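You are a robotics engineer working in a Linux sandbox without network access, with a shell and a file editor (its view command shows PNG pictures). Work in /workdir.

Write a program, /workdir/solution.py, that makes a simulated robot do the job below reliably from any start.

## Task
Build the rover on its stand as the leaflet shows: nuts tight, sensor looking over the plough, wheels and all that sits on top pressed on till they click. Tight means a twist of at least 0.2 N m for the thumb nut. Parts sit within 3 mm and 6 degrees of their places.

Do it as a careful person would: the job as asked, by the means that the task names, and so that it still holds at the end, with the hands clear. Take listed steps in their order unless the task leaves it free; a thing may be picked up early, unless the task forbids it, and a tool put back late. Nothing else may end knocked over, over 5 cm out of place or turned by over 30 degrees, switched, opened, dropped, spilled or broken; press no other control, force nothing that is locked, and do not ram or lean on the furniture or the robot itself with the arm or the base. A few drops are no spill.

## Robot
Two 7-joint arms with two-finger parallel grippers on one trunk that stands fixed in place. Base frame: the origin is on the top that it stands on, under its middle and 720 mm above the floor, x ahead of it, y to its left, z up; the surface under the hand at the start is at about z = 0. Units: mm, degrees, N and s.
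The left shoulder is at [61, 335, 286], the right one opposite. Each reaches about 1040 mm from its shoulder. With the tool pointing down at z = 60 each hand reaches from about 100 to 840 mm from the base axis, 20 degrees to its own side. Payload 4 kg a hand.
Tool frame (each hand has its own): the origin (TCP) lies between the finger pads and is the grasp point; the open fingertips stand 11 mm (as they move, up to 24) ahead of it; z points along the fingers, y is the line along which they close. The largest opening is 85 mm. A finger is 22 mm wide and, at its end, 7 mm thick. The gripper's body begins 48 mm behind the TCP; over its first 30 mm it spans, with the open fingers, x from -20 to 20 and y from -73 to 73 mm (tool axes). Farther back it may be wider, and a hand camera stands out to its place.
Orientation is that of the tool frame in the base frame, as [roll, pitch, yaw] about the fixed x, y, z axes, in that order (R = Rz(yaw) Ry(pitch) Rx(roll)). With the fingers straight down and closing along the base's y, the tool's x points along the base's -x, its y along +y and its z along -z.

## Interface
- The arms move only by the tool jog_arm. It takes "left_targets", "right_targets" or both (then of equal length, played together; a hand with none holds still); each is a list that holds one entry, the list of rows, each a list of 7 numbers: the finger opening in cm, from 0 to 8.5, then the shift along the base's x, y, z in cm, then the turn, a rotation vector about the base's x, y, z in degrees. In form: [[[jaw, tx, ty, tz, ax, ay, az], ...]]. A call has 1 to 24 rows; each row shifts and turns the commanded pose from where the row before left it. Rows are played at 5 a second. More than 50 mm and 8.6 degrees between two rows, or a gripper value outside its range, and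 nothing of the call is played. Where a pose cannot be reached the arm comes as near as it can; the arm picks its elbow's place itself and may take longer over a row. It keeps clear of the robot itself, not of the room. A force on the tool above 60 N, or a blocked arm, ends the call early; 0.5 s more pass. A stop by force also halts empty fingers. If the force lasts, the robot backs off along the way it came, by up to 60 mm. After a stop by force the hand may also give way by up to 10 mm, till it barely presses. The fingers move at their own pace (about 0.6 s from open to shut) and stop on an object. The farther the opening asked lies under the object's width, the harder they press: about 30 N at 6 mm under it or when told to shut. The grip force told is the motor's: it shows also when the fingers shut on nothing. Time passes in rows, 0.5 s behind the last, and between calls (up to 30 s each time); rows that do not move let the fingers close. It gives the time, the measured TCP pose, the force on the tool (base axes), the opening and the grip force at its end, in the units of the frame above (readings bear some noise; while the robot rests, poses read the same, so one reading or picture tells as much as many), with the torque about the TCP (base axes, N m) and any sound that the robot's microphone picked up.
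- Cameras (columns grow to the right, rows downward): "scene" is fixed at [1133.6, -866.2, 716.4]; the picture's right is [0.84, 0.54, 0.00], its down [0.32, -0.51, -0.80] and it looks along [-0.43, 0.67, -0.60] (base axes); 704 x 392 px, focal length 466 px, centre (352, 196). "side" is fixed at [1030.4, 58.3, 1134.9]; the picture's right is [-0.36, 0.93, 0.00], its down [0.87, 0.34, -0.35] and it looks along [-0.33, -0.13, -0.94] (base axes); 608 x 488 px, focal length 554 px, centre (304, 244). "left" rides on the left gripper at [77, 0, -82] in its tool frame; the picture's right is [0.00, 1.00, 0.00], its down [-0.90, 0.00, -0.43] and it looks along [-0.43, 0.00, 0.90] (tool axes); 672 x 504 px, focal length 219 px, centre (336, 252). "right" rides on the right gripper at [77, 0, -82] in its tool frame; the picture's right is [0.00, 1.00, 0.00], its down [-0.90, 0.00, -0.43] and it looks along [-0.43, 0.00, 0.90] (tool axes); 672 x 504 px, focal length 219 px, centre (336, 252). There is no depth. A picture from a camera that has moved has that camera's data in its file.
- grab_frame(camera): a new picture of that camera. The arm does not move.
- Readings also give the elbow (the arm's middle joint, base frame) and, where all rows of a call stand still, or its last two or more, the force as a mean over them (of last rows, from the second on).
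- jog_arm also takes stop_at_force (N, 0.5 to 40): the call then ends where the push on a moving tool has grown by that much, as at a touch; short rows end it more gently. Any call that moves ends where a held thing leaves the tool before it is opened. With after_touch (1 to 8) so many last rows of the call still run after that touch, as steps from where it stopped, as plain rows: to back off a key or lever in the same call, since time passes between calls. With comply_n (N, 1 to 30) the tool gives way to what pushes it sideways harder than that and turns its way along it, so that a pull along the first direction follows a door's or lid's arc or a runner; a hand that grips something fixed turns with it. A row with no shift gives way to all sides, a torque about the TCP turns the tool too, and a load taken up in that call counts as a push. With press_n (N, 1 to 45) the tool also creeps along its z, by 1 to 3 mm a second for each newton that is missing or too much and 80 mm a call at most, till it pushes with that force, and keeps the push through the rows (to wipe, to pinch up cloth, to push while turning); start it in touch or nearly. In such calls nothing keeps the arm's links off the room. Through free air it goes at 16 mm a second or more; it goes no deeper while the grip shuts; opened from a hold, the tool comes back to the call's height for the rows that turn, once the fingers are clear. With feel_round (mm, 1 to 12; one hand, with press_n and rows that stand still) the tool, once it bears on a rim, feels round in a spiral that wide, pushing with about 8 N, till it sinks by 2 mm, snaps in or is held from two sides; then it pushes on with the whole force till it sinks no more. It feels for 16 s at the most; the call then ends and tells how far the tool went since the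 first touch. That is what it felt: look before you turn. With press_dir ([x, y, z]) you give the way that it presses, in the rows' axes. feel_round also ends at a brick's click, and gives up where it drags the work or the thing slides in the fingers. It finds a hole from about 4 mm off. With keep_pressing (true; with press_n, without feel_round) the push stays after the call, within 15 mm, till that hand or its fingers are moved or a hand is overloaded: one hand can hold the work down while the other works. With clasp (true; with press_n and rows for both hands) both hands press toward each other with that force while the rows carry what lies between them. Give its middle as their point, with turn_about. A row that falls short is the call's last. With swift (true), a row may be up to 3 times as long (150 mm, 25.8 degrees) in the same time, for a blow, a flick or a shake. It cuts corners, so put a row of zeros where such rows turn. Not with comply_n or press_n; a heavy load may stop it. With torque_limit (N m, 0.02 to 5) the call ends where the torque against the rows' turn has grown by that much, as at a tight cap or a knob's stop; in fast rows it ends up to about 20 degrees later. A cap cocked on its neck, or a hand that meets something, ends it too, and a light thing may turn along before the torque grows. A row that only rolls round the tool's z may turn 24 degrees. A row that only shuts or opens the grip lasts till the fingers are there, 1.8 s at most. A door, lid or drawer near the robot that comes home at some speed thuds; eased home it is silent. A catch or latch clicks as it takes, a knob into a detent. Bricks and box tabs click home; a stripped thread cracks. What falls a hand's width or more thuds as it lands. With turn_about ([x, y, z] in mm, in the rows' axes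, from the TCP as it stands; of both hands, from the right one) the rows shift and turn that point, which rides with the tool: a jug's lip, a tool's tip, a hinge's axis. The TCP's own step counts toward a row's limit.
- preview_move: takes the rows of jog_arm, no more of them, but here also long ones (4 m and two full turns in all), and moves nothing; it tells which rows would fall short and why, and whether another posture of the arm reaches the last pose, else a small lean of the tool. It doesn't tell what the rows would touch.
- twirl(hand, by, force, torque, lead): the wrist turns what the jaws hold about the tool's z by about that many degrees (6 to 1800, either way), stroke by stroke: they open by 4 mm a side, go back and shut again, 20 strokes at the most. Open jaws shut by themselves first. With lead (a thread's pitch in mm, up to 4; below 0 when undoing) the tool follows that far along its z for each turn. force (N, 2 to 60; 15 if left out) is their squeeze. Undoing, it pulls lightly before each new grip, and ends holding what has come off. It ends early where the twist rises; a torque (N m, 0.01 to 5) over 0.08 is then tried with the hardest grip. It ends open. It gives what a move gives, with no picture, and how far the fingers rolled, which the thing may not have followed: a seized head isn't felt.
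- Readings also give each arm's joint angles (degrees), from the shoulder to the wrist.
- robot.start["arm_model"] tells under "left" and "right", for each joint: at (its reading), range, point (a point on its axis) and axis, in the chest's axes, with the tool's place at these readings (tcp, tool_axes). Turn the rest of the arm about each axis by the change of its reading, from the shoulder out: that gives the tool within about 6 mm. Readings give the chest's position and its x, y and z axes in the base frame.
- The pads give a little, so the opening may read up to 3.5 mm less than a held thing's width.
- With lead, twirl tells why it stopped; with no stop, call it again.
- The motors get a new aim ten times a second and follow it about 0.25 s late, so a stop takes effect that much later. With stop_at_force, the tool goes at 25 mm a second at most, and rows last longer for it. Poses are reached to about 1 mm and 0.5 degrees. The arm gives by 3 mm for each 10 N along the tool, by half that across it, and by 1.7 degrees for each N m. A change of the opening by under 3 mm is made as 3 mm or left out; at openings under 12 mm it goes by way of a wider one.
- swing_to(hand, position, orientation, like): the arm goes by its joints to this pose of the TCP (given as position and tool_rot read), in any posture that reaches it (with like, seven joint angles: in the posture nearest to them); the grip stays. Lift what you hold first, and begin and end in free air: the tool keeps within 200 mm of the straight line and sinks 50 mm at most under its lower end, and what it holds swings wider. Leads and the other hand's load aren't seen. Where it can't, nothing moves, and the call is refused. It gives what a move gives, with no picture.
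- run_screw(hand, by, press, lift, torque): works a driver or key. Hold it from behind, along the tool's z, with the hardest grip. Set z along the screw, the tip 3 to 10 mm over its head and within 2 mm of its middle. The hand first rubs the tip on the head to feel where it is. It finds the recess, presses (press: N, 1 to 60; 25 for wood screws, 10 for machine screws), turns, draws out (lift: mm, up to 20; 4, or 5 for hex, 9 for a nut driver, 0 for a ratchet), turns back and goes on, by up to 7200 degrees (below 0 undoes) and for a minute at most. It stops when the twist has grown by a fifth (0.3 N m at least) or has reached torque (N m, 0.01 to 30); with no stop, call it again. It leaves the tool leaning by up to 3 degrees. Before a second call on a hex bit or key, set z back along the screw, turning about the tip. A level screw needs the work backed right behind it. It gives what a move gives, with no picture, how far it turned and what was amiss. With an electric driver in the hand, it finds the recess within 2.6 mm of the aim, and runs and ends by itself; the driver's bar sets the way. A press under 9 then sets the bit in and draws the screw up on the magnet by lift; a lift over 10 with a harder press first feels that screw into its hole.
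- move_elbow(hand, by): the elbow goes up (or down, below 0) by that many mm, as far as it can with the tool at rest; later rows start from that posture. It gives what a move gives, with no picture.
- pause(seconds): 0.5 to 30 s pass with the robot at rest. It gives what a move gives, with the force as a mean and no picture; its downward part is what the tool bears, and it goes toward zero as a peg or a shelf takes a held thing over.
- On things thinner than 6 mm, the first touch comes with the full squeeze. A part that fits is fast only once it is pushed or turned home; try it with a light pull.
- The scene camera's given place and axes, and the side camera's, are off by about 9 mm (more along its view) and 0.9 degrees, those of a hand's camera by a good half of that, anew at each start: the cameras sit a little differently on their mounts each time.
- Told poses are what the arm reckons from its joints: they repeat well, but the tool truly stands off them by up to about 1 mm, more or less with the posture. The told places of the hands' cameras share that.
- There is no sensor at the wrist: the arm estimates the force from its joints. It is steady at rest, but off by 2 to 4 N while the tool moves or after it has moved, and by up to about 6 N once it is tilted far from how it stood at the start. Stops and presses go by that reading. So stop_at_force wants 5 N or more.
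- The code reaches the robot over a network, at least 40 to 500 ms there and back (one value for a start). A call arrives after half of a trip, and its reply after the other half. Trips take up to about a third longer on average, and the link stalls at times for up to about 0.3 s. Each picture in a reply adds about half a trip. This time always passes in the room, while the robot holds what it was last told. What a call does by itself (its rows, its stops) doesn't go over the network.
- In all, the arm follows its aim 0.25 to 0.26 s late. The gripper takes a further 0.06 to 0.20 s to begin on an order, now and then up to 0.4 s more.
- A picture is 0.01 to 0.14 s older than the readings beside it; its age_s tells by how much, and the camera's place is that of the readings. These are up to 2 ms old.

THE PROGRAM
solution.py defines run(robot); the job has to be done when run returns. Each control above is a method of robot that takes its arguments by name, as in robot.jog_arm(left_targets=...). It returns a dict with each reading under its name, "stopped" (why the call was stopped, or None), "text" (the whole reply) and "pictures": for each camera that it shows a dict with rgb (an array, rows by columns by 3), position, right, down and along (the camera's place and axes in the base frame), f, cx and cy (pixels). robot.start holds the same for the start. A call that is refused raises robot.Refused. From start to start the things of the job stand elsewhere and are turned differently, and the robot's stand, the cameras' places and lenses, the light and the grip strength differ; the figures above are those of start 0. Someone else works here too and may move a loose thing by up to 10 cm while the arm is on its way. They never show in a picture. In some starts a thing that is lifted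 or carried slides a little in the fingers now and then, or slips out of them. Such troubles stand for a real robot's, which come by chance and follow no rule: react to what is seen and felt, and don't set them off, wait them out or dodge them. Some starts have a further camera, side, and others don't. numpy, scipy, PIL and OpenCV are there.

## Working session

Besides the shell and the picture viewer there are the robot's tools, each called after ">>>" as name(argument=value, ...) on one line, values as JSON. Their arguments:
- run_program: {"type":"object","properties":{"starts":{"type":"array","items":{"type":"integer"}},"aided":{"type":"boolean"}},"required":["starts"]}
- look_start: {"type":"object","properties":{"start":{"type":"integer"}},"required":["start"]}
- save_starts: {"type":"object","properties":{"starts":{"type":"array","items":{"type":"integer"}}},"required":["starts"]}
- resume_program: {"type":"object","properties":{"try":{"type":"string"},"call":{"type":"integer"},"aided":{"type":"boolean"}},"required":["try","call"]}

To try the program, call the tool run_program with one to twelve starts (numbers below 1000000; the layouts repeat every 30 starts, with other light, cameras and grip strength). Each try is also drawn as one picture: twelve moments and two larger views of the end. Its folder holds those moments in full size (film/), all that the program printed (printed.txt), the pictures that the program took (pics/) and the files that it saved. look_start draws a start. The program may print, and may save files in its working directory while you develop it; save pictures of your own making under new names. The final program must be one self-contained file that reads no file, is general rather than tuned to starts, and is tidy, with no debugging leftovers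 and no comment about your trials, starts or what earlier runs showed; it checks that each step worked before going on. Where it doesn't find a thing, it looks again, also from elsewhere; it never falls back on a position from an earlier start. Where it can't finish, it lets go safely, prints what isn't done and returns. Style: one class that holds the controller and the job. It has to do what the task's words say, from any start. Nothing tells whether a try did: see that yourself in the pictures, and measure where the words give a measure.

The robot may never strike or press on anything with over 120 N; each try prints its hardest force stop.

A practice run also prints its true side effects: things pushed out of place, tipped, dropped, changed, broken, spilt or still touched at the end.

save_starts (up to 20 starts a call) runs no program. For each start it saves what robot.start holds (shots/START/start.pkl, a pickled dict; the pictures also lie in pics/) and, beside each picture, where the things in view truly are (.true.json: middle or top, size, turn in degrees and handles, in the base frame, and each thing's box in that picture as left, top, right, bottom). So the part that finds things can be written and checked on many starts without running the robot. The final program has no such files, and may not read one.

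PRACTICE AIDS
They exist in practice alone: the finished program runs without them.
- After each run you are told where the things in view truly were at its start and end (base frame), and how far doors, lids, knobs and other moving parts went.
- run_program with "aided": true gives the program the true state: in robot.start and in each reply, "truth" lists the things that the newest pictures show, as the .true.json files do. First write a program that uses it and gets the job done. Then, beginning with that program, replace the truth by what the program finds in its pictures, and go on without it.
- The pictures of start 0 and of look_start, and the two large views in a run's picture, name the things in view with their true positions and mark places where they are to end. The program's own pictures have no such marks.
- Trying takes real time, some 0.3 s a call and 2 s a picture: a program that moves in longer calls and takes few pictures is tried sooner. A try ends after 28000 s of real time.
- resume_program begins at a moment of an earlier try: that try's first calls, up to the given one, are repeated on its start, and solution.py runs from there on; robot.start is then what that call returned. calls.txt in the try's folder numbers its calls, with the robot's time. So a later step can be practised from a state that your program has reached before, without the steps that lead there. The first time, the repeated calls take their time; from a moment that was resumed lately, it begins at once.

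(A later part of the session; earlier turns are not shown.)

```bash
cd /workdir && sed -n 1,420p src/s6_job.py
```

```text
# --------------------------------------------------------------------------------------- job

# Where a hand looks from: x, y outward from the chassis, z and yaw.
SURVEY = [(470, 380, 230, 20), (560, 170, 240, 50), (660, 20, 220, 90), (740, 170, 220, 135),
          (640, 340, 240, 170), (480, 400, 230, 110)]
EASIEST_FIRST = ("battery", "deck", "controller", "clamp", "wheel", "mast", "sensor", "motor",
                 "nut", "plough")
SPARE_MOVES, FIRM, BERTH = 14, 33, 127
MOUNTED = "mounted"


class RoverBuilder:
    """The controller and the job. A step that goes wrong raises RuntimeError."""

    def __init__(self, robot):
        self.robot, self.state = robot, robot.start
        self.hand, self.opening = "right", WIDE
        self.mounts = {hand: np.eye(4) for hand in HANDS}
        self.chassis = self.load = None
        self.fixtures, self.loose, self.built, self.shunned = [], [], [], []
        self.rover = SHAPES["chassis"]
        self.clicked = False

    # ---- moving

    def call(self, control, **arguments):
        """Runs a control, notes a click or the loss of the load, and gives why it stopped."""
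        self.state = getattr(self.robot, control)(**arguments)
        self.clicked |= any(sound in str(self.state.get("heard")) for sound in ("snap", "click"))
        if self.load and self.reading("width") < 0.4 * self.load.width:
            lost, self.load = self.load, None
            lost.thing.pose, lost.thing.lost = self.tool() @ lost.frame, True
            raise RuntimeError(f"the {lost.thing.kind} slipped out of the fingers")
        return self.state["stopped"]

    def reading(self, name, hand=None):
        return np.array(self.state[f"{hand or self.hand}_{name}"], float)

    def tool(self, hand=None):
        roll, pitch, yaw = self.reading("tool_rot", hand)
        return pose(self.reading("position", hand), z=yaw, y=pitch, x=roll)

    def play(self, step, count, **options):
        row = [self.opening / 10, *map(float, step)]
        for done in range(0, count, 24):
            rows = {f"{self.hand}_targets": [[row] * min(24, count - done)]}
            if self.call("jog_arm", **rows, **options):
                break
        return self.state["stopped"]

    def jog(self, goal, pace=30, **options):
        """Moves the tool in a straight line, by so many mm a row; gives why it stopped early."""
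        tool = self.tool()
        shift, turn = goal[:3, 3] - tool[:3, 3], turn_of(goal @ inv(tool))
        count = int(max(norm(shift) / pace, norm(turn) / 5)) + 1
        return self.play(np.r_[shift / 10, turn] / count, count, **options)

    def move(self, goal, **options):
        stopped = self.jog(goal, **options)
        if stopped:
            raise RuntimeError(stopped)

    def feel_to(self, goal):
        """Moves slowly, and gives whether something is in the way; one touch may be misread."""
        return self.jog(goal, pace=4.5, stop_at_force=9) and self.jog(goal, pace=3, stop_at_force=9)

    def ease(self, goal):
        if self.feel_to(goal):
            raise RuntimeError(f"the {self.hand} hand felt something in its way")

    def settle(self, goal):
        for _ in range(3):
            error = inv(self.tool()) @ goal
            if norm(error[:3, 3]) > 0.25 or norm(turn_of(error)) > 0.4:
                self.move(goal, pace=10)

    def open_to(self, opening, shift=0):
        self.opening = float(min(opening, WIDE))
        self.play(np.r_[self.tool()[:3, 1] * shift / 10, 0, 0, 0], 1)

    def things(self, but=()):
        every = ([self.chassis] if self.chassis else []) + self.fixtures + self.built + self.loose
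        return [t for t in every if not t.lost and all(t is not other for other in but)]

    def raised(self, tool, height):
        """A tool pose lifted to a height at least, and drawn in as far as the arm needs."""
        tool = shifted(tool, max(0, height - tool[2, 3]) * UP)
        wrist = wrist_of(self.hand, tool)
        excess = norm(wrist[:2]) - np.sqrt(723 ** 2 - wrist[2] ** 2)
        return shifted(tool, -max(excess, 0) * unit(wrist * [1, 1, 0]))

    def margins(self, room, joints):
        """By how much hand and load, and then the arm, clear everything in a posture."""
        points, tool = arm_of(self.hand, joints)
        bodies = [(gripper(round(float(self.reading("width")))), tool)]
        if self.load:
            bodies.append((SHAPES[self.load.thing.kind], tool @ self.load.frame))
        gap = min(min(gap_to(shape, carry(inv(frame), room.cloud), 25) - 20,
                      lowest(shape, frame) - 75) for shape, frame in bodies)
        return np.r_[gap, arm_margins(room, self.hand, points)]

    def route_to(self, goal):
        """The lowest swing to a pose that clears everything, or all but does; else None."""
        room, routes = room_of(self.things([self.load and self.load.thing])), []
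        idle = OTHER[self.hand]
        room.arms[idle] = arm_of(idle, self.reading("joint angles", idle))[0]
        now, usual = self.reading("joint angles"), joints_for(self.hand, self.tool())
        granted = np.r_[0, np.minimum(self.margins(room, now)[1:], 0)]
        for height in (0, 120, 150, 180, 220, 270, 330, 400):
            ends = [self.raised(frame, height) for frame in (self.tool(), goal)]
            first, last = (joints_for(self.hand, frame) for frame in ends)
            if last is None:
                continue
            steady = first is not None and usual is not None and max(abs(first - usual)) < 60
            first = now + first - usual if steady else now
            path = np.linspace(first, last, int(max(abs(last - first)) / 3) + 2)
            margin = np.min([self.margins(room, joints) - granted for joints in path])
            routes.append(Record(ends=ends, path=path, cost=round(-margin)))
            if margin >= 0:
                break
        return cheapest(route for route in routes if route.cost < 15)

    def swing(self, route):
        """Rises and swings along a route; where the swing is refused, the tool traces it."""
        start, goal = route.ends
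        if norm(start - self.tool()) > 1:
            self.move(start)
        angles = Rotation.from_matrix(goal[:3, :3]).as_euler("xyz", degrees=True)
        try:
            self.call("swing_to", hand=self.hand, position=goal[:3, 3].tolist(),
                      orientation=angles.tolist(), like=route.path[-1].tolist())
        except self.robot.Refused:
            for joints in route.path[::-5][::-1]:
                self.move(arm_of(self.hand, joints)[1])
        if norm((goal - self.tool()) * [100, 100, 100, 1]) > 15:
            raise RuntimeError(f"the {self.hand} arm fell short in its swing")

    def travel(self, goal):
        """Brings the hand to a pose, or above it as far as the things on the way demand."""
        route = self.route_to(goal)
        if not route:
            self.jog(upright(self.raised(self.tool(), 300), 0.3))
            self.jog(self.raised(upright(self.tool()), 300))
            route = self.route_to(goal)
        if not route:
            raise RuntimeError(f"the {self.hand} hand can't get there")
        self.swing(route)

    def use(self, hand):
        """Goes on with this hand, once the other is out of its way."""
        if hand != self.hand:
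            self.park()
            self.hand = hand

    def park(self):
        self.travel(parking(self.hand))
        if self.opening < WIDE:
            self.open_to(WIDE)

    # ---- looking

    def look(self):
        picture = self.robot.grab_frame(camera=self.hand)["pictures"][self.hand]
        return view_of(picture, self.mounts[self.hand], self.tool(), float(self.reading("width")))

    def look_from(self, spots):
        """Views from those of some places and yaws that the hand reaches, leaning if it must."""
        room, views = room_of(self.things()), []
        for at, yaw in spots:
            outward = unit(np.cross(at - shoulder_of(self.hand), UP))
            for rise, lean in product((0, 60), range(0, 41, 10)):
                tool = turned(pointing_down(at + rise * UP, yaw), lean * outward)
                joints = joints_for(self.hand, tool)
                clear = joints is not None and self.margins(room, joints).min() >= 0
                route = clear and self.route_to(tool)
                if route:
                    self.swing(route)
                    views.append(self.look())
                    break
        return views

    def survey(self, middle, rise):
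        """Each hand's views of its half of the table."""
        views = {}
        for hand in (self.hand, OTHER[self.hand]):
            self.use(hand)
            side = HANDS[hand]
            views[hand] = self.look_from([((x - rise, middle + side * y, z + rise), side * yaw)
                                          for x, y, z, yaw in SURVEY])
        return views

    def take_stock(self):
        """Finds the chassis, calibrates the hand cameras on it and finds all other things."""
        views = [view_of(picture, np.eye(4), self.tool(name), WIDE) if name in HANDS
                 else view_of(picture) for name, picture in self.state["pictures"].items()]
        rough = find_chassis(views)
        self.use(OTHER[self.hand])
        for rise in (0, 25, -15):
            seen = self.survey(0 if rough is None else rough[1, 3], rise)
            rough, views = find_chassis(seen["left"] + seen["right"]), []
            if rough is None:
                continue
            mounts = {hand: mount_error(self.rover, rough, nearest_views(own, rough[:3, 3], 6))
                      for hand, own in seen.items()}
            if all(mount is not None for mount in mounts.values()):
                break
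        else:
            raise RuntimeError("the chassis wasn't found")
        self.mounts = mounts
        views = [altered(v, pose=v.told @ mounts[hand]) for hand in HANDS for v in seen[hand]]
        showing = nearest_views(views, rough[:3, 3], 10)
        self.chassis = best_of(sighting("chassis", rough @ turn, showing, (9, 9, 0, 0, 0, 4))
                               for turn in turns("z", 2))
        views = [without(view, [self.chassis]) for view in views]
        middle = self.chassis.pose[:3, 3]
        self.fixtures = find_leaflet(views, self.chassis)
        views = [without(view, self.fixtures) for view in views]
        space = colour_space(views, middle, (400, 680))
        for kind in EASIEST_FIRST:
            self.loose += search(kind, attitudes(kind), space, views, self.things(),
                                 len(PARTS[kind].seats))
        others = [t for t in self.things() if t.kind != "plough"]
        self.fixtures += search("plough rack", [turns("z", 48)], space, views, others, 1,
                                (5, 5, 0, 0, 0, 6))
        for thing in self.loose:
            if thing.kind in ("motor", "wheel", "mast") and thing.pose[2, 2] > 0.95:
                heading = np.degrees(np.arctan2(-thing.pose[0, 1], thing.pose[1, 1]))
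                self.fixtures.append(altered(thing, kind=f"{thing.kind} rack",
                                             pose=pose(thing.pose[:3, 3] * [1, 1, 0], z=heading)))

    def missing(self, kind):
        return len(PARTS[kind].seats) - sum(thing.kind == kind for thing in self.things())

    def screens(self, *but):
        """The things that are known well enough to tell what they hide."""
        return [t for t in self.things(but) if "rack" not in t.kind]

    def spot(self, kind, frame, views, *but):
        """A sighting of a part near a pose at which it is expected, in a list."""
        showing = [altered(view, screens=self.screens(*but))
                   for view in nearest_views(views, carry(frame, SHAPES[kind].middle))]
        return [sighting(kind, frame, showing, (3, 3, 1.5, 2, 2, 4))] if showing else []

    def review(self, views, middle, reach, trusted):
        """Checks the loose parts within reach of a point, and searches there for missing ones.

        A part that isn't surely seen counts as lost, but marks where to look more closely;
        within the trusted distance a fair sighting will do.
        """
        for thing in self.loose:
            if not thing.lost and all(abs(middle_of(thing) - middle)[:2] < reach):
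                for seen in self.spot(thing.kind, thing.pose, views, thing):
                    thing.pose, thing.lost = levelled(seen.pose), seen.match < FAIR
        views = [without(v, [t for t in self.fixtures if t.kind == "leaflet"]) for v in views]
        for kind in filter(self.missing, EASIEST_FIRST):
            known = self.screens()
            rest = [unexplained(altered(view, screens=known), known, 0.85 if trusted else 0)
                    for view in views]
            space = colour_space(rest, middle, np.add(reach, 80))
            relief = relief_of(space, self.things())
            found = search(kind, attitudes(kind), space, rest, known, self.missing(kind))
            found += [altered(t, match=0.88 * t.match)
                      for t in search_tumbled(kind, space, relief, rest, known)]
            for seat in self.free_seats(kind):
                found += [t for t in self.spot(kind, self.chassis.pose @ seat, rest)
                          if t.match > SURE]
            for thing in likeliest(found, [])[:self.missing(kind)]:
                near = norm((middle_of(thing) - middle)[:2]) < trusted
                self.loose.append(altered(thing, studied=near,
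                                          lost=thing.match < (FAIR if near else CERTAIN)))
        self.loose = [t for t in self.loose if not t.lost or self.missing(t.kind)]

    def look_around(self, point, height):
        """Views of a place from all sides."""
        if norm((point - shoulder_of(self.hand))[:2]) > 650:
            self.use("left" if point[1] > 0 else "right")
        self.open_to(WIDE)
        yaws = HANDS[self.hand] * np.array([35, 120, 205, 290])
        places = [carry(pointing_down((*point[:2], height), yaw), (50, 0, 0)) for yaw in yaws]
        return self.look_from(zip(np.maximum(places, [380, -np.inf, 0]), yaws))

    def recover_missing(self, kind):
        """Looks for missing parts where they were last or seem to be, and all over the table."""
        middle, visited = self.chassis.pose[:3, 3], []
        for rise in (None, 0, 30):
            if rise is not None and self.missing(kind):
                seen = self.survey(middle[1], rise)
                self.review(seen["left"] + seen["right"], middle, (330, 600), 0)
            for _ in range(3):
                hints = [middle_of(t) * [1, 1, 0] for t in self.loose if t.lost and t.kind == kind]
                for hint in [h for h in hints if all(norm(h - v) > 60 for v in visited)][-1:]:
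                    visited.append(hint)
                    self.review(self.look_around(hint, 140), hint, (150, 150), 70)
        self.loose = [t for t in self.loose if not t.lost or t.kind != kind]

    def measure_load(self, view):
        """Finds how the load sits in the fingers: as before, as picked, slid or swung round.

        One picture tells little of depth, so the more a pose differs from the last, the better
        it has to match; least of all does a load slide upward.
        """
        def near(frame, freedom, **options):
            return sighting(load.thing.kind, tool @ frame, [view], freedom, axes=tool, **options)

        def doubted(seen):
            rise = (middle_of(seen) - middle_of(kept))[2]
            turn = norm(turn_of(seen.pose @ inv(kept.pose)))
            return altered(seen, match=seen.match - 0.07 - max(3 * rise, -rise) / 100 - turn / 250)

        load, tool = self.load, self.tool()
        tilt = min(2, (SHAPES[load.thing.kind].radius / 40) ** 2)
        kept, picked = (near(f, (4, 1, 0.7, 0.7, tilt, 0.7)) for f in (load.frame, load.picked))
        moved = [near(load.frame, (9, 1, 9, 1, 14, 1), reaches=(16, 6, 2.5, 2, 1.5))]
        if best_of([kept, picked] + moved).match < FAIR:
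            moved += [near(pose(y=angle) @ load.frame, (4, 1, 4, 1, 8, 1))
                      for angle in (-30, -15, 15, 30)]
        seen = best_of([kept, altered(picked, match=picked.match - 0.04), *map(doubted, moved)])
        load.frame, load.thing.pose = inv(tool) @ seen.pose, seen.pose

    def measure_seat(self, goal):
        """Where a pose on the chassis lies for this hand, by one picture of load and rover."""
        view = self.look()
        self.measure_load(altered(view, screens=[self.chassis] + self.built))
        frame, share = fit(self.rover, self.chassis.pose, [without(view, [self.load.thing], 2)],
                           (3, 3, 2, 0.5, 0.5, 1.2), (7, 2.5, 2, 1.5))
        self.load.goal = frame @ inv(self.chassis.pose) @ goal if share > DOUBTFUL else goal
        return self.load.goal

    def is_seated(self, thing, views):
        """Whether the views show a mounted part in its seat; a fast one can't be a little off."""
        if not views:
            return False
        frame, _ = fit(self.rover, self.chassis.pose, views, (4, 4, 3, 1.5, 1, 1.5))
        change = frame @ inv(self.chassis.pose)
        screens = [altered(t, pose=change @ t.pose) for t in self.screens(thing)]
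        views = [altered(view, screens=screens) for view in views]
        wanted = altered(thing, pose=change @ thing.pose)
        needed, scope = (DOUBTFUL, 2.5) if PARTS[thing.kind].fast else (FAIR, 1)
        seen = sighting(thing.kind, wanted.pose, views, (2, 2, 2, 3, 3, 3),
                        reaches=(4, 2.5, 2, 1.5))
        return (seen.match > needed and not reverse_of(seen, views)
                and twist_between(thing.kind, seen.pose, wanted.pose) < 6 * scope
                and norm(middle_of(seen) - middle_of(wanted)) < 3 * scope)

    def note_built(self, things):
        self.built = things
        self.rover = shape_of(SHAPES["chassis"].prisms + [
            altered(p, corners=carry(inv(self.chassis.pose) @ thing.pose, p.corners))
            for thing in things for p in SHAPES[thing.kind].prisms], 8)

    def confirm(self, thing, views):
        """Checks a mounted part, in doubt from all sides; one that is amiss counts as lost."""
        if not (self.is_seated(thing, views)
                or self.is_seated(thing, self.look_around(middle_of(thing), 190))):
            self.note_built([t for t in self.built if t is not thing])
            self.loose.append(altered(thing, lost=True))
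            raise RuntimeError(f"the {thing.kind} doesn't sit in its place")

    # ---- handling

    def approach(self, plan):
        """Looks at a part from close by and brings the fingers over it; gives the tool's aim."""
        thing = plan.thing
        self.use(plan.hand)
        hover = thing.pose @ plan.grip.aim @ pose(-HOVER * UP)
        self.travel(hover)
        self.opening = WIDE
        self.move(hover)
        view = altered(self.look(), screens=self.screens(thing))
        seen = sighting(thing.kind, thing.pose, [view], (4, 4, 0.3, 0.5, 0.5, 5))
        thing.lost = True
        clear = seen.match > (FAIR if thing.studied else SURE) or seen.edges > CERTAIN
        if (not clear or twist_between(thing.kind, seen.pose, thing.pose) > 30
                or not thing.studied and reverse_of(seen, [view])):
            raise RuntimeError(f"the {thing.kind} isn't where it was")
        thing.pose = levelled(seen.pose)
        aim = thing.pose @ plan.grip.aim @ pose((0, plan.take.shift, 0))
        self.opening = float(plan.take.opening)
        self.move(aim @ pose(-(HOVER - 10) * UP))
        return aim

    def clear_rack(self, held):
        """Slides a wheel rack aside by its gripped wheel if wheels would scrape over it."""
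        near = [t for t in self.fixtures + self.loose
                if "wheel" in t.kind and norm((t.pose - held.pose)[:2, 3]) < 105]
        own = [t for t in near if t.kind == f"{held.kind} rack" and overlap(held, t)]
        if any(crowds(rack, held.kind, self.passage(held.kind, seat), 2)
               for rack, seat in product(own, self.free_seats(held.kind))):
            across = carry(inv(self.chassis.pose), held.pose[:3, 3])[1]
            shift = self.chassis.pose[:3, 1] * np.sign(across) * max(0, BERTH - abs(across))
            self.ease(shifted(self.tool(), shift + UP))
            for thing in near:
                thing.pose = shifted(thing.pose, shift)

    def grip(self, plan):
        thing, aim = plan.thing, self.approach(plan)
        self.ease(aim)
        self.settle(aim)
        self.open_to(0, -plan.take.shift)
        self.play(np.zeros(6), 1)
        width = float(self.reading("width"))
        if abs(width - plan.grip.width) > 3:
            self.open_to(max(width + 8, plan.take.opening))
            raise RuntimeError(f"the fingers missed the {thing.kind}")
        thing.lost, held = False, inv(plan.grip.frame)
        self.load = Record(thing=thing, frame=held, picked=held, width=width, homes=[])

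    def lift(self):
        self.clear_rack(self.load.thing)
        self.load.homes.append(self.load.thing.pose)
        self.move(shifted(self.tool(), 25 * UP), pace=8)
        self.move(shifted(self.tool(), (HOVER - 25) * UP))

    def drag(self, plan):
        """Slides a part over the table with the fingertips, and looks whether it came along."""
        thing, shift = plan.thing, (plan.goal - plan.thing.pose)[:3, 3]
        aim = self.approach(plan)
        if plan.rakes:
            self.ease(aim)
            self.feel_to(shifted(aim, shift))
```

```bash
cd /workdir && sed -n 420,805p src/s6_job.py
```

```text
            self.feel_to(shifted(aim, shift))
        else:
            self.ease(aim @ pose(-7 * UP))
            self.jog(aim @ pose(3 * UP), pace=2, stop_at_force=5)
            self.jog(shifted(self.tool(), shift), pace=4, press_n=7, press_dir=(-UP).tolist())
        thing.pose = plan.goal
        self.move(self.tool() @ pose(-HOVER * UP), pace=15)
        self.recover_missing(thing.kind)
        if all(norm(middle_of(t) - middle_of(thing)) > norm(shift) / 2
               for t in self.loose if t.kind == thing.kind):
            raise RuntimeError(f"the {thing.kind} didn't slide along")

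    def tool_for(self, frame):
        """The tool pose that puts the load at a pose."""
        return frame @ inv(self.load.frame)

    def let_go(self, fingers):
        self.load = None
        self.open_to(fingers.opening, fingers.shift)
        self.move(self.tool() @ pose(-HOVER * UP), pace=15)

    def shortfall(self, way):
        """How much farther the load has to go along the way into its seat."""
        gap = (self.load.goal - self.tool() @ self.load.frame)[:3, 3]
        return gap @ way - PARTS[self.load.thing.kind].slack

    def feed_in(self, way, beyond):
        """Moves the load so far beyond its seat, or till it touches; gives the idle force.

        A snug part that catches on the rim is tried again, ever farther to either side.
        """
        traits = PARTS[self.load.thing.kind]
        for aside in sorted(range(-5, 6), key=abs) if traits.snug else [0]:
            aim = self.load.goal @ pose((0, 0.7 * aside, 0))
            self.settle(self.tool_for(shifted(aim, -(traits.entry + 5) * way)))
            idle = self.reading("force")
            self.jog(self.tool_for(shifted(aim, beyond * way)), pace=1.5, stop_at_force=6)
            if self.shortfall(way) < 5:
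                break
        return idle

    def push_home(self, way, idle):
        """Squares the load and pushes it on, ever harder, till it clicks; then takes the push off.

        The arm bends aside under a push, so each step also undoes the drift and the side force.
        A load that doesn't click under a firm push is rocked a little.
        """
        off = (self.tool() @ self.load.frame - self.load.goal)[:3, 3]
        square = self.tool_for(shifted(self.load.goal, off))
        if norm(turn_of(square @ inv(self.tool()))) > 1:
            self.move(square)
        start, sent = self.tool(), np.zeros(6)
        for _ in range(16):
            tool, force = self.tool(), self.reading("force") - idle
            if self.clicked or -force @ way > FIRM or self.shortfall(way) < -5:
                break
            aside = (start - tool)[:3, 3] + 0.15 * force
            step = np.r_[(aside + (2.5 - aside @ way) * way) / 10, turn_of(start @ inv(tool))]
            self.play(step, 1)
            sent += step
        forward = self.chassis.pose[:3, 0]
        for axis in (forward, np.cross(forward, way)):
            for angle, count in () if self.clicked else ((0.8, 2), (-0.8, 4), (0.8, 2)):
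                self.play(np.r_[0, 0, 0, angle * axis], count)
        self.play((np.r_[(self.tool() - start)[:3, 3] / 10, 0, 0, 0] - sent) / 5, 5)

    def line_up(self, plan, way):
        """Brings the load before its seat and measures both there."""
        tool = self.tool_for(self.measure_seat(plan.goal))
        twist, room = norm(turn_of(self.load.frame @ plan.grip.frame)), self.room(plan.thing)
        if twist > 45 or twist > 5 and not access(room, self.hand, tool, plan.grip.width):
            raise RuntimeError(f"the {plan.thing.kind} sits badly in the fingers")
        entry = shifted(tool, -(PARTS[plan.thing.kind].entry + 5) * way)
        self.move(shifted(entry, max(0, min(40, self.tool()[2, 3] - entry[2, 3])) * UP))
        self.ease(entry)
        self.measure_seat(plan.goal)

    def press_in_place(self, plan, way):
        """Whether a part that was gripped in its seat is home, or goes home, as it stands.

        Lifting one that is fast already would take the rover along.
        """
        traits, self.clicked = PARTS[plan.thing.kind], False
        gap = (plan.goal - plan.thing.pose)[:3, 3]
        inside = norm(np.cross(gap, way)) < 2.5 and abs(gap @ way) < traits.entry
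        straight = not plan.askew and twist_between(plan.thing.kind, plan.thing.pose, plan.goal) < 5
        if not (traits.fast and inside and straight):
            return False
        self.load.goal = shifted(plan.thing.pose, gap)
        if traits.clicks:
            self.push_home(way, self.reading("force"))
        return self.clicked or self.shortfall(way) < 2

    def insert(self, plan, way):
        """Brings the load into its seat and presses it home; gives whether it is home.

        If not, it has at least gone in so far that it stays there. A part that swivels is only
        stood there when it is askew or the hand leans.
        """
        traits, self.clicked = PARTS[plan.thing.kind], False
        ahead = -(traits.entry + 5) * way
        self.lift()
        self.travel(self.tool_for(shifted(plan.goal, ahead + 40 * UP)))
        for attempt in range(3):
            self.line_up(plan, way)
            loosely = traits.swivels and (plan.askew or lean_of(self.tool()) > 20)
            beyond, enough = (-6, 8) if loosely else (2, 3 if traits.clicks else 1.5)
            idle = self.feed_in(way, beyond)
            if not self.clicked and (attempt or self.shortfall(way) > enough):
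                self.play(np.zeros(6), 6, press_n=12, press_dir=way.tolist(), feel_round=3)
            entered = self.shortfall(way) < 0.7 * traits.entry
            if traits.clicks and entered and not self.clicked and not loosely:
                self.push_home(way, idle)
            if traits.clicks and self.clicked:
                return True
            error = norm((self.measure_seat(plan.goal) - self.load.thing.pose)[:3, 3])
            if not traits.clicks and self.shortfall(way) < 2.5:
                return True
            stays = traits.clicks and way[2] < -0.9 and error < 0.7 * traits.entry
            if stays and (attempt or loosely):
                return self.clicked
            self.jog(shifted(self.tool(), -2 * way), pace=1)
            if traits.clicks and self.clicked:
                return True
            self.move(shifted(self.tool(), ahead), pace=8)
        raise RuntimeError(f"the {plan.thing.kind} doesn't go into its seat")

    def tighten(self, seat):
        """Runs the nut down its stud till the twist shows that it is tight."""
        above = seat + (fingertip(28) + 7) * UP
        for _ in range(6):
            self.open_to(38)
            self.settle(shifted(upright(self.tool()), above - self.tool()[:3, 3]))
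            stopped = self.call("twirl", hand=self.hand, by=720, force=20, torque=0.35, lead=1)
            if "torque asked" in str(stopped):
                return
        raise RuntimeError("the nut doesn't get tight")

    def mount(self, plan):
        """Seats the load, lets go of it and checks it."""
        thing = plan.thing
        way = (self.chassis.pose @ plan.seat)[:3, :3] @ PARTS[thing.kind].way
        home = self.press_in_place(plan, way) or self.insert(plan, way) and not plan.askew
        goal, thing.pose = self.load.goal, self.tool() @ self.load.frame
        self.load, thing.lost = None, True
        if not home:
            self.let_go(plan.put)
            thing.lost = False
            raise RuntimeError(f"the {thing.kind} needs another grip to be pressed home")
        if thing.kind == "nut":
            self.tighten(goal[:3, 3])
        self.loose = [t for t in self.loose if t is not thing]
        mounted = altered(thing, pose=plan.goal, seat=plan.seat, lost=False)
        self.note_built(self.built + [mounted])
        self.let_go(plan.put)
        self.open_to(WIDE)
        self.confirm(mounted, [self.look()])

    def set_down(self, goal, fingers):
        """Puts the load down; one that touches a little early is let go there, as lost."""
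        thing = self.load.thing
        self.travel(self.tool_for(shifted(goal, HOVER * UP)))
        self.measure_load(self.look())
        early = any(self.feel_to(self.tool_for(shifted(goal, up * UP))) for up in (25, 6))
        if (self.tool() - self.tool_for(goal))[2, 3] > 45:
            raise RuntimeError(f"something is in the way of the {thing.kind}")
        if not early:
            self.jog(self.tool_for(shifted(goal, -2 * UP)), pace=2, stop_at_force=5)
        thing.pose, thing.lost = goal, early or min(tilts_from_rests(thing.kind, goal)) > 3
        self.let_go(fingers)

    def set_down_here(self):
        """Lowers the load till it touches, and lets go."""
        load = self.load
        self.feel_to(shifted(self.tool(), -self.tool()[2, 3] * UP))
        load.thing.pose, load.thing.lost = self.tool() @ load.frame, True
        self.let_go(Record(opening=load.width + 12, shift=0))

    # ---- choosing

    def free_seats(self, kind):
        return [s for s in PARTS[kind].seats if not any(np.allclose(s, t.seat) for t in self.built)]

    def passage(self, kind, seat):
        """Poses through which a part comes into a seat."""
        traits, goal = PARTS[kind], self.chassis.pose @ seat
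        return [shifted(goal @ pose(-traits.way * back), up * UP)
                for back in (0, 10, traits.entry + 5) for up in (0, 20)]

    def in_the_way(self, thing, seat):
        """The loose parts that lie where a part has to pass into its seat."""
        frames = self.passage(thing.kind, seat)
        return [t for t in self.loose
                if t is not thing and not t.lost and crowds(t, thing.kind, frames, 4)]

    def room(self, *but):
        return room_of(self.things(but), self.shunned)

    def plan_mount(self, thing, room, limit=DEAREST):
        """The cheapest move into a free seat, or None.

        A part that swivels may first be stood there askew.
        """
        best, swivels = None, PARTS[thing.kind].swivels
        for seat in self.free_seats(thing.kind):
            if any(t is other for t in self.in_the_way(thing, seat) for other in room.things):
                continue
            for turn in [UPRIGHT] + swivels:
                extra = 0 if turn is UPRIGHT else 12
                plan = plan_move(room, thing, self.chassis.pose @ seat @ turn,
                                 0.6 if thing.kind == "nut" else 8, limit - extra)
                if plan:
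                    limit = plan.cost + extra
                    best = altered(plan, seat=seat, cost=limit, askew=extra > 0)
        return best

    def free_spots(self, thing):
        """Bare places on the table with room for a part, the handiest first."""
        cloud, spots = self.room(thing).cloud[::3, :2], []
        rover = inv(self.chassis.pose)
        for x, y in product(range(420, 761, 20), range(-480, 481, 20)):
            spot = np.array([x, y + self.chassis.pose[1, 3], 0])
            room = min(norm(cloud - spot[:2], axis=1).min(),
                       max(abs(carry(rover, spot)) - [130, 105, 0])) - SHAPES[thing.kind].radius
            far = max(norm((spot - shoulder_of(hand))[:2]) for hand in HANDS)
            if room > -0.4 * SHAPES[thing.kind].radius:
                spots.append((max(far, 660) + 5 * max(30 - room, 0), spot))
        chosen = []
        for _, spot in sorted(spots, key=lambda pair: pair[0]):
            if len(chosen) < 10 and all(norm(spot - other) > 90 for other in chosen):
                chosen.append(spot)
        return chosen

    def plan_chain(self, thing, attitudes, spot, room, limit):
        """The first of the moves that take a part through some attitudes at a spot, or None."""
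        if attitudes[0] is MOUNTED:
            return self.plan_mount(thing, room, limit)
        best = None
        for goal in places_at(spot, room, thing.kind, attitudes[0]):
            plan = plan_move(room, thing, goal, limit=limit)
            if plan and attitudes[1:]:
                then = self.plan_chain(altered(thing, pose=goal), attitudes[1:], spot, room,
                                       limit - plan.cost)
                plan = then and altered(plan, cost=plan.cost + then.cost)
            if plan:
                best, limit = plan, plan.cost
        return best

    def plan_relay(self, thing, *attitudes, limit=DEAREST):
        """A move to a free spot, into the first attitude, from where the others can follow."""
        room, best = self.room(thing), None
        for count, spot in enumerate(self.free_spots(thing) if grippable(room, thing) else ()):
            limit = best.cost if best else limit
            best = self.plan_chain(thing, attitudes, spot, room, limit) or best
            if best and best.cost < 16 + 8 * count:
                break
        return best

    def helpful_moves(self, thing):
        """Tries moves that clear the way for a part, turn it the right way up or draw it out."""
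        blocking = min((self.in_the_way(thing, s) for s in self.free_seats(thing.kind)), key=len)
        near = [t for t in self.loose if t is not thing and not t.lost
                and min(norm(middle_of(t) - middle_of(by)) for by in (thing, self.chassis)) < 220]
        free = grippable(self.room(thing), thing)
        blocking += [t for t in near if (self.plan_mount(thing, self.room(thing, t)) if free
                                         else grippable(self.room(thing, t), thing))]
        traits, tilts = PARTS[thing.kind], tilts_from_rests(thing.kind, thing.pose)
        better = [attitude for rank in range(np.argmin(tilts) + (min(tilts) > 10))
                  for attitude in [traits.rests[rank]] + traits.tipping.get(rank, [])]
        for other in blocking:
            rest = nearest_rest(other)
            yield self.plan_relay(other, rest, MOUNTED) or self.plan_relay(other, rest)
        for attitude in better:
            yield self.plan_relay(thing, attitude)
        for attitude in better + [MOUNTED]:
            yield self.plan_relay(thing, nearest_rest(thing), attitude)
        for other in ([] if free else [thing]) + blocking:
            yield plan_drag(self.room(other), other)
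        yield self.plan_relay(thing, nearest_rest(thing))

    def next_move(self, kind):
        """The move that mounts a part of this kind, or one that makes that possible."""
        parts = [t for t in self.loose if t.kind == kind and not t.lost]
        plan = cheapest(self.plan_mount(thing, self.room(thing)) for thing in parts)
        if not plan or plan.cost > 25:
            limit, rest = plan.cost - 4 if plan else DEAREST, PARTS[kind].rests[0]
            plan = cheapest(self.plan_relay(t, rest, MOUNTED, limit=limit) for t in parts) or plan
        for thing in parts:
            plan = plan or next(filter(None, self.helpful_moves(thing)), None)
        if not plan:
            for thing in parts:
                thing.lost = True
            raise RuntimeError(f"no {kind} is within reach" if parts else f"no {kind} was found")
        return plan

    # ---- the steps

    def carry_out(self, plan):
        """Does a move; one that goes wrong is shunned from then on."""
        self.shunned += [plan.thing.pose @ plan.grip.aim, plan.goal @ plan.grip.aim]
        if not plan.grip.width:
            self.drag(plan)
        elif plan.seat is None:
            self.grip(plan)
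            self.lift()
            self.set_down(plan.goal, plan.put)
        else:
            self.grip(plan)
            self.mount(plan)
        del self.shunned[-2:]

    def put_away(self):
        """Puts the load back where it came from, or else on a free spot, to be studied anew."""
        load, room, kind = self.load, self.room(self.load.thing), self.load.thing.kind
        places, load.homes = load.homes, []
        as_held = pointing_down(UP, 0) @ load.frame
        for attitude, spot in product(PARTS[kind].rests + [as_held], self.free_spots(load.thing)):
            places += places_at(spot, room, kind, attitude)
        for place, lift in product(places, (0, 6)):
            tool = min(self.tool_for(shifted(place, lift * UP) @ PARTS[kind].alike), key=lean_of)
            put = lean_of(tool) < STEEPEST and access(room, self.hand, tool, load.width)
            if put and put.cost < 9:
                self.shunned.append(tool)
                self.set_down(tool @ load.frame, put)
                load.thing.lost = True
                return
        self.set_down_here()

    def complete(self, kind):
        """Fills all the seats of one kind of part, trying anew after a mishap."""
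        for _ in range(len(self.free_seats(kind)) + SPARE_MOVES):
            try:
                if self.load:
                    self.put_away()
                if self.missing(kind):
                    self.recover_missing(kind)
                self.carry_out(self.next_move(kind))
            except (RuntimeError, self.robot.Refused) as mishap:
                print(f"Trying again: {mishap}.")
                with suppress(RuntimeError):
                    self.jog(self.raised(self.tool(), self.tool()[2, 3] + 50), pace=10)
            if not self.free_seats(kind):
                return
        raise RuntimeError(f"the {kind} couldn't be mounted")

    def inspect(self):
        """Looks whether all that shows on the finished rover is still in its seat."""
        views = self.look_around(self.chassis.pose[:3, 3], 230)
        for thing in [t for t in self.built if PARTS[t.kind].clicks]:
            try:
                self.confirm(thing, views)
            except RuntimeError as fault:
                print(f"To be mended: {fault}.")

    def stand_clear(self):
        """Puts down what is still held and takes the hand away."""
        for unload in (self.put_away, self.put_away, self.set_down_here, self.set_down_here):
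            with suppress(RuntimeError, self.robot.Refused):
                if self.load:
                    unload()
                self.park()
                return
        print("The hand couldn't be taken clear.")

    def build(self):
        """Goes through the leaflet's steps, and once more for what the last look finds amiss."""
        self.take_stock()
        for _ in range(2):
            kinds = [kind for kind in PARTS if self.free_seats(kind)]
            for kind in kinds:
                self.complete(kind)
            if kinds:
                self.inspect()

    def run(self):
        try:
            self.build()
        except (RuntimeError, self.robot.Refused) as trouble:
            print(f"Stopped: {trouble}.")
        self.stand_clear()
        left = [f"{len(self.free_seats(kind))} x {kind}" for kind in PARTS if self.free_seats(kind)]
        print(f"Not mounted: {', '.join(left)}." if left else "The rover is built.")


def run(robot):
    RoverBuilder(robot).run()
```

```bash
cd /workdir && cat src/s2_parts.py; cat dev/t50.py; ls runs/042_start102/pics/*.png | wc -l;  ls runs/042_start102/pics/*.png | xargs -n1 basename | tr '\n' ' '
```

```text
# ------------------------------------------------------------------------------------ things


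def chassis_prisms():
    """The chassis on its stand: origin on the table, x to the front."""
    prisms = [box(PALE, 109.6, 61.7, (26.6, 30.6)), box(ANY, 110, 45, (0, 26), edged=False),
              rod(BLACK, 7.9, (30.6, 50.1), (-98.1, 0)), hole(3.2, 50.1, (-98.1, 0)),
              box(BLACK, (90.4, 106), 15.7, (30.6, 50.1))]
    for s in SIDES:
        prisms += [box(BLACK, (s * 45, s * 79), 4.7, (30.6, 48.2)),
                   rod(METAL, 3, (48.2, 75), (s * 62, 0)),
                   box(BLACK, 25.7, (s * 45.1, s * 47.8), (30.6, 42.4)),
                   box(METAL, 40, (s * 58.4, s * 62), (30.6, 42.2)),
                   rod(METAL, 6.1, (30.6, 34.7), (98.1, s * 44.1)),
                   rod(METAL, 3, (34.7, 46.1), (98.1, s * 44.1)),
                   box(ANY, 21.9, (s * 62.5, s * 66), (0, 31.8), edged=False),
                   box(ANY, (s * 110.2, s * 114.4), 29.9, (0, 31.8), edged=False)]
    for s, t in product(SIDES, SIDES):
        prisms += [box(BLACK, (s * 23.1, s * 25.7), (t * 16.3, t * 45.1), (30.6, 42.4)),
                   rod(METAL, 4.5, (30.6, 66.4), (s * 16, t * 53.1)),
                   rod(METAL, 3, (66.4, 73.1), (s * 16, t * 53.1))]
        for side in SIDES:
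            cradle, wall = s * 62 + side * np.array([[13.1, 17.5], [5.9, 22]])
            prisms += [box(BLACK, cradle, (t * 4.7, t * 12.9), (30.6, 44.4)),
                       box(BLACK, cradle, (t * 48.1, t * 58.2), (30.6, 44.4)),
                       box(METAL, wall, (t * 58.2, t * 62), (30.6, 47.7))]
    return prisms


def clamp_prisms():
    legs = [box(BLUE, (s * 12.9, s * 17), (t * 18.6, t * 44), (0, 10.5))
            for s, t in product(SIDES, SIDES)]
    return [box(BLUE, 17, 44, (10.3, 17.9)), hole(3.8, 17.9)] + legs


def deck_prisms():
    prisms = [box(BLUE, 27.2, 61, (0, 6.2))]
    for s in SIDES:
        prisms += [box(BLACK, (s * 23.8, s * 27.6), 40.8, (6.2, 14.2)),
                   box(BLACK, 27.6, (s * 36.6, s * 40.8), (6.2, 14.2))]
        prisms += [hole(4, level, (s * 16, t * 53.4), facing)
                   for t in SIDES for level, facing in ((6.2, 1), (0, -1))]
    return prisms


def plough_prisms():
    prisms = [box(PALE, 1.9, 58.6, (0, 34.4))]
    for s in SIDES:
        wing = [(-1.9, s * 58.6), (1.9, s * 58.2), (13.3, s * 83.2), (9.9, s * 84.8)]
        prisms += [prism(PALE, wing, (0, 34.4)),
                   box(PALE, (-28.3, -1.5), (s * 34.9, s * 52.9), (14.9, 22.4)),
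                   hole(3.4, 22.4, (-18.8, s * 44)), hole(3.4, 14.9, (-18.8, s * 44), -1)]
    return prisms


SHAPES = {
    "chassis": shape_of(chassis_prisms()),
    "leaflet": shape_of([prism(PALE, [(3, 0), (276, -158), (3, -158)], 210, axis=1)], 7),
    "motor": shape_of([rod(BLACK, 12.2, (-25.6, -20.1), axis=1),
                       rod(METAL, 12.2, (-20.1, 4.8), axis=1),
                       rod(YELLOW, 12.3, (4.8, 25.6), axis=1), rod(ANY, 3.5, (25.6, 31.4), axis=1),
                       rod(METAL, 2, (31.4, 46), axis=1)], 2),
    "clamp": shape_of(clamp_prisms()),
    "nut": shape_of([rod(BLACK, 13.5, (4.9, 14.8)), rod(METAL, 7, (0, 4.9)),
                     hole(3.4, 14.8), hole(3.4, 0, facing=-1)], 1.5),
    "wheel": shape_of([rod(BLACK, 28.8, 10.3, axis=1), rod(PALE, 22.3, 11, axis=1),
                       rod(BLUE, 7.6, (11, 12), axis=1), hole(3.4, -11, facing=-1, axis=1)]),
    "battery": shape_of([box(YELLOW, 21.7, 43.6, (0.5, 25.4)), box(PALE, 16, 35.4, (25.4, 26.3))]),
    "deck": shape_of(deck_prisms()),
    "controller": shape_of([box(GREEN, 22.8, 35.7, (0, 24.3)),
                            box(ANY, (-4.6, 17), (-4.8, 30.4), (24.3, 24.6))]),
    "plough": shape_of(plough_prisms()),
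    "mast": shape_of([rod(BLACK, 6.8, (23.3, 49.5)), rod(PALE, 2.1, (49.5, 124)),
                      rod(ANY, 2.8, (8, 23.3), edged=False),
                      prism(RED, [(2, 92), (2, 121.6), (44, 107.5)], 0.6, axis=0)], 1.5),
    "sensor": shape_of([box(RED, 6.7, 21.6, (15.7, 38)), box(ANY, 1.4, 10, (1, 15.7))]
                       + [rod(METAL, 7.7, (6.7, 14), (s * 12, 26.8), axis=0) for s in SIDES], 2),
    "motor rack": shape_of([box(PALE, 30, 27, (0, 4))]
                           + [box(PALE, (s * 13, s * 16), (t * 18, t * 24), (4, 14))
                              for s, t in product(SIDES, SIDES)], 1.9),
    "wheel rack": shape_of([box(PALE, 40, 18, (0, 4)), box(PALE, 24, 12, (4, 10)),
                            box(PALE, 16, 16, (4, 16))]),
    "mast rack": shape_of([box(PALE, (-19, 63), 26, (0, 22.4))]),
    "plough rack": shape_of([box(PALE, (-8, 14), 85, (0, 3.5)), box(PALE, (-30, -8), 54, (0, 18))]
                            + [rod(ANY, 3, (18, 26), (-18.8, s * 44), edged=False) for s in SIDES]),
}
UPRIGHT, OVER, ON_SIDE, ON_END = pose(), pose(y=180), pose(y=90), pose(x=90)
REVERSES = {"plough": pose((0, 0, 34.4), x=180), "sensor": pose(z=180), "mast": pose(z=180)}
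ASKEW = (0, -15, 15, -30, 30, -42, 42)


def turns(axis, count):
    return [pose(**{axis: 360 * k / count}) for k in range(count)]


def hold(at, width, bite, cost=0, skews=(0,), **closing):
    """A place to grip a part: the fingers close along the x of a frame there.

    The fingertips reach past that place by the bite. Fingers that come askew by one of the
    skews turn a part that lies lengthwise square to themselves as they close.
    """
    return Record(frame=pose(at, **closing), width=width, bite=bite, cost=cost, skews=skews)


def part(seats, entry, holds, rests, alike=(UPRIGHT,), way=-UP, clicks=True, lifts=(),
         marked=False, slack=0, tipping=None, snug=False, swivels=()):
    """How a kind of part is handled.

    seats: its poses on the chassis.
    way, entry: the direction in its own frame and the length of the move that puts it there.
    rests: the ways in which it can lie, the handiest first.
    tipping: by a rest's number, attitudes from which it tips into that rest.
    lifts: how far off the table it may also stand upright, as in a rack.
    alike: the turns that leave it the same; marked: those turns change its look.
    slack: the length of its thread, by which a push leaves it over its seat.
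    snug: along its y the seat fits it more closely than the cameras can tell.
    swivels: other headings in which it can stand loosely in its seat.
    """
    return Record(seats=seats, entry=entry, holds=holds, rests=rests, alike=np.array(alike),
                  way=np.array(way, float), clicks=clicks, lifts=lifts, marked=marked,
                  slack=slack, tipping=tipping or {}, snug=snug, swivels=list(swivels),
                  fast=clicks or slack > 0)


def on_axles(y):
    return [pose((62 * s, y * t, 42.3), z=90 - 90 * t) for s, t in product(SIDES, SIDES)]


# In the order of the leaflet's steps.
PARTS = {
    "motor": part(on_axles(32.2), 18,
                  [hold((0, y, 0), 25, bite, abs(y) / 3 + 9 - bite)
                   for y in (0, -8, 8) for bite in (9, 5)] + [hold((0, 10, 0), 71.6, 7, 14, z=90)],
                  [UPRIGHT, ON_END], turns("y", 24), clicks=False, lifts=[4], snug=True),
    "clamp": part([pose((62 * s, 0, 45)) for s in SIDES], 20,
                  [hold((0, y, 14), 34, 9, abs(y) / 8, (0,) if y else ASKEW)
                   for y in (0, -22, 22, -38, 38)]
                  + [hold((8, 30 * s, 9), 18, 9, 8, y=90) for s in SIDES],
                  [UPRIGHT, ON_END, ON_SIDE, OVER], turns("z", 2), clicks=False,
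                  tipping={0: [pose(y=40), pose(x=64)]}),
    "nut": part([pose((62 * s, 0, 63)) for s in SIDES], 12,
                [hold((0, 0, 10), 28, 5.5), hold((0, 0, 7.4), 14.8, 7, 10, y=90)],
                [UPRIGHT, pose(y=37), ON_SIDE, OVER], turns("z", 12), clicks=False, slack=6),
    "wheel": part(on_axles(73.9), 15, [hold((0, 3, 0), 57.6, 11), hold((0, 3, 0), 57.6, 5, 3)],
                  [UPRIGHT, ON_END, pose(x=-90)], turns("y", 24), way=(0, -1, 0), lifts=[4.5]),
    "battery": part([pose((0, 0, 30.6))], 12,
                    [hold((0, y, 20), 44, bite, abs(y) / 5 + (7 - bite) / 2)
                     for y in (0, -28, 28) for bite in (6, 3.5)]
                    + [hold((0, 0, 16), 44, 8, 1, ASKEW), hold((8, 0, 13), 26, 4, 8, y=90)],
                    [UPRIGHT, ON_END, ON_SIDE, OVER], turns("z", 2), clicks=False,
                    tipping={0: [pose(y=45), pose(x=64)]}),
    "deck": part([pose((0, 0, 66.4))], 7,
                 [hold((0, y, 8), 55, 5, abs(y) / 8, (0,) if y else ASKEW)
                  for y in (0, -22, 22, -45, 45)] + [hold((18, 0, 7), 14, 4, 8, y=90)],
                 [UPRIGHT, pose(y=86), OVER], turns("z", 2),
                 tipping={0: [pose(y=45), pose(x=64), pose(x=78)]}),
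    "controller": part([pose((0, 0, 72.3))], 8,
                       [hold((0, y, 17), 46, 6, abs(y) / 6, (0,) if y else ASKEW)
                        for y in (0, -22, 22)]
                       + [hold((0, 0, 17), 72, 6, 4, z=90), hold((8, 0, 12), 24, 4, 8, y=90)],
                       [UPRIGHT, ON_END, ON_SIDE, OVER], turns("z", 2), marked=True,
                       tipping={0: [pose(y=45)]}),
    "plough": part([pose((116.9, 0, 19.7))], 12,
                   [hold((0, 0, 27), 4, 8), hold((0, 0, 31), 4, 3.4, 1),
                    hold((0, 0, 17.2), 34.4, 6, 10, y=90)]
                   + [hold((0, 27 * s, 29), 4, 5, 6) for s in SIDES]
                   + [hold((-16, 44 * s, 19), 18, 7, 10, z=90) for s in SIDES],
                   [pose(y=angle) for angle in (-34, -90, 90, -154)], lifts=[0, 3.5],
                   tipping={0: [UPRIGHT, pose(y=-65)], 2: [pose(y=145)]}),
    "sensor": part([pose((98.1, 0, 36.2))], 15,
                   [hold((3, 0, 28), 44, 7, z=90), hold((0, 0, 27), 44, 7, 1, z=90),
                    hold((3.6, 0, 29), 20.6, 6, 3), hold((0, 0, 19.5), 37, 5, 8, y=90)],
                   [pose(y=55.5), pose(y=-90), ON_SIDE, ON_END, pose(x=-90), pose(y=154), OVER],
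                   lifts=[0], tipping={0: [pose(y=33), pose(y=10)]}),
    "mast": part([pose((-98.1, 0, 27))], 18,
                 [hold((0, 0, 72), 4, 11), hold((0, 0, 39), 13.6, 8, 1),
                  hold((0, 0, 39), 13.6, 8, 2, z=90), hold((0, 0, 72), 4, 11, 4, z=90)],
                 [pose(y=94), pose(y=-94)], lifts=[8], swivels=turns("z", 12)[1:]),
}


def fingertip(opening):
    """How far the fingertips stand ahead of the TCP."""
    return np.sqrt(57.15 ** 2 - (opening / 2 - 5.7) ** 2) - 32.9


@lru_cache(maxsize=None)
def gripper(opening):
    """The hand with its camera and wrist, in the tool frame."""
    y, tip = opening / 2, fingertip(opening)
    prisms = [rod(ANY, 46, (-310, -80)), box(ANY, (30, 104), 27, (-150, -70)),
              prism(ANY, [(-48, -16), (-48, 16), (-80, 40), (-80, -40)], 38, axis=1)]
    for s in SIDES:
        pad = [(y, tip), (y + 7, tip), (y + 8, tip - 38), (y, tip - 38)]
        back = [(y + 7, tip - 4), (y + 14, tip - 4), (y + 18, tip - 30), (y + 7, tip - 30)]
        knuckle = [(y + 7, tip - 14), (y + 14, tip - 16), (y + 31, tip - 48), (y + 2, tip - 48)]
        links = [(y + 3, tip - 42), (y + 31, tip - 50), (max(y + 31, 63), tip - 100), (10, -78)]
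        prisms += [prism(ANY, np.array(section) * [s, 1], half, axis=0)
                   for section, half in ((pad, 11), (back, 7.5), (knuckle, 13), (links, 20))]
    return bulk_of(prisms)


from L import *
d='/workdir/runs/'+sys.argv[1]
F=sorted(glob.glob(d+'/pics/*.png'),key=lambda f:int(os.path.basename(f).split('_')[0]))
a,b=int(sys.argv[2]),int(sys.argv[3])
W=int(sys.argv[4]) if len(sys.argv)>4 else 200
ims=[]
for f in F[a:b]:
    im=gam(np.array(Image.open(f).convert('RGB')),.8); im=cv2.resize(im,(W,W*3//4),interpolation=cv2.INTER_AREA); cv2.putText(im,os.path.basename(f)[:-4],(3,14),0,.45,(255,0,0),1); ims.append(im)
n=1800//W
ims+=[ims[0]*0]*(-len(ims)%n)
Image.fromarray(np.vstack([np.hstack(ims[i:i+n]) for i in range(0,len(ims),n)])).save('/workdir/tmp/a.jpg',quality=88)
print(len(F))
107
000_left.png 000_right.png 000_scene.png 000_side.png 004_left.png 007_left.png 009_left.png 012_left.png 014_left.png 017_left.png 021_right.png 023_right.png 026_right.png 028_right.png 031_right.png 035_right.png 050_right.png 053_right.png 060_right.png 064_right.png 068_right.png 082_right.png 086_right.png 091_right.png 096_right.png 101_left.png 115_left.png 118_left.png 124_left.png 128_left.png 132_left.png 145_left.png 157_right.png 170_right.png 174_right.png 192_right.png 196_right.png 200_right.png 213_right.png 216_right.png 221_right.png 225_right.png 229_right.png 242_right.png 245_right.png 250_right.png 254_right.png 259_left.png 272_left.png 284_right.png 295_right.png 298_right.png 305_right.png 332_right.png 336_right.png 344_right.png 346_right.png 348_right.png 350_right.png 356_right.png 358_right.png 360_right.png 362_right.png 367_right.png 369_right.png 371_right.png 373_right.png 378_right.png 380_right.png 382_right.png 384_right.png 388_right.png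 391_right.png 393_right.png 395_right.png 399_right.png 401_right.png 403_right.png 406_right.png 410_right.png 412_right.png 414_right.png 416_right.png 421_right.png 423_right.png 425_right.png 427_right.png 432_right.png 434_right.png 436_right.png 438_right.png 442_right.png 444_right.png 446_right.png 449_right.png 453_right.png 455_right.png 457_right.png 459_right.png 464_right.png 466_right.png 468_right.png 470_right.png 474_right.png 476_right.png 478_right.png 480_right.png 
```

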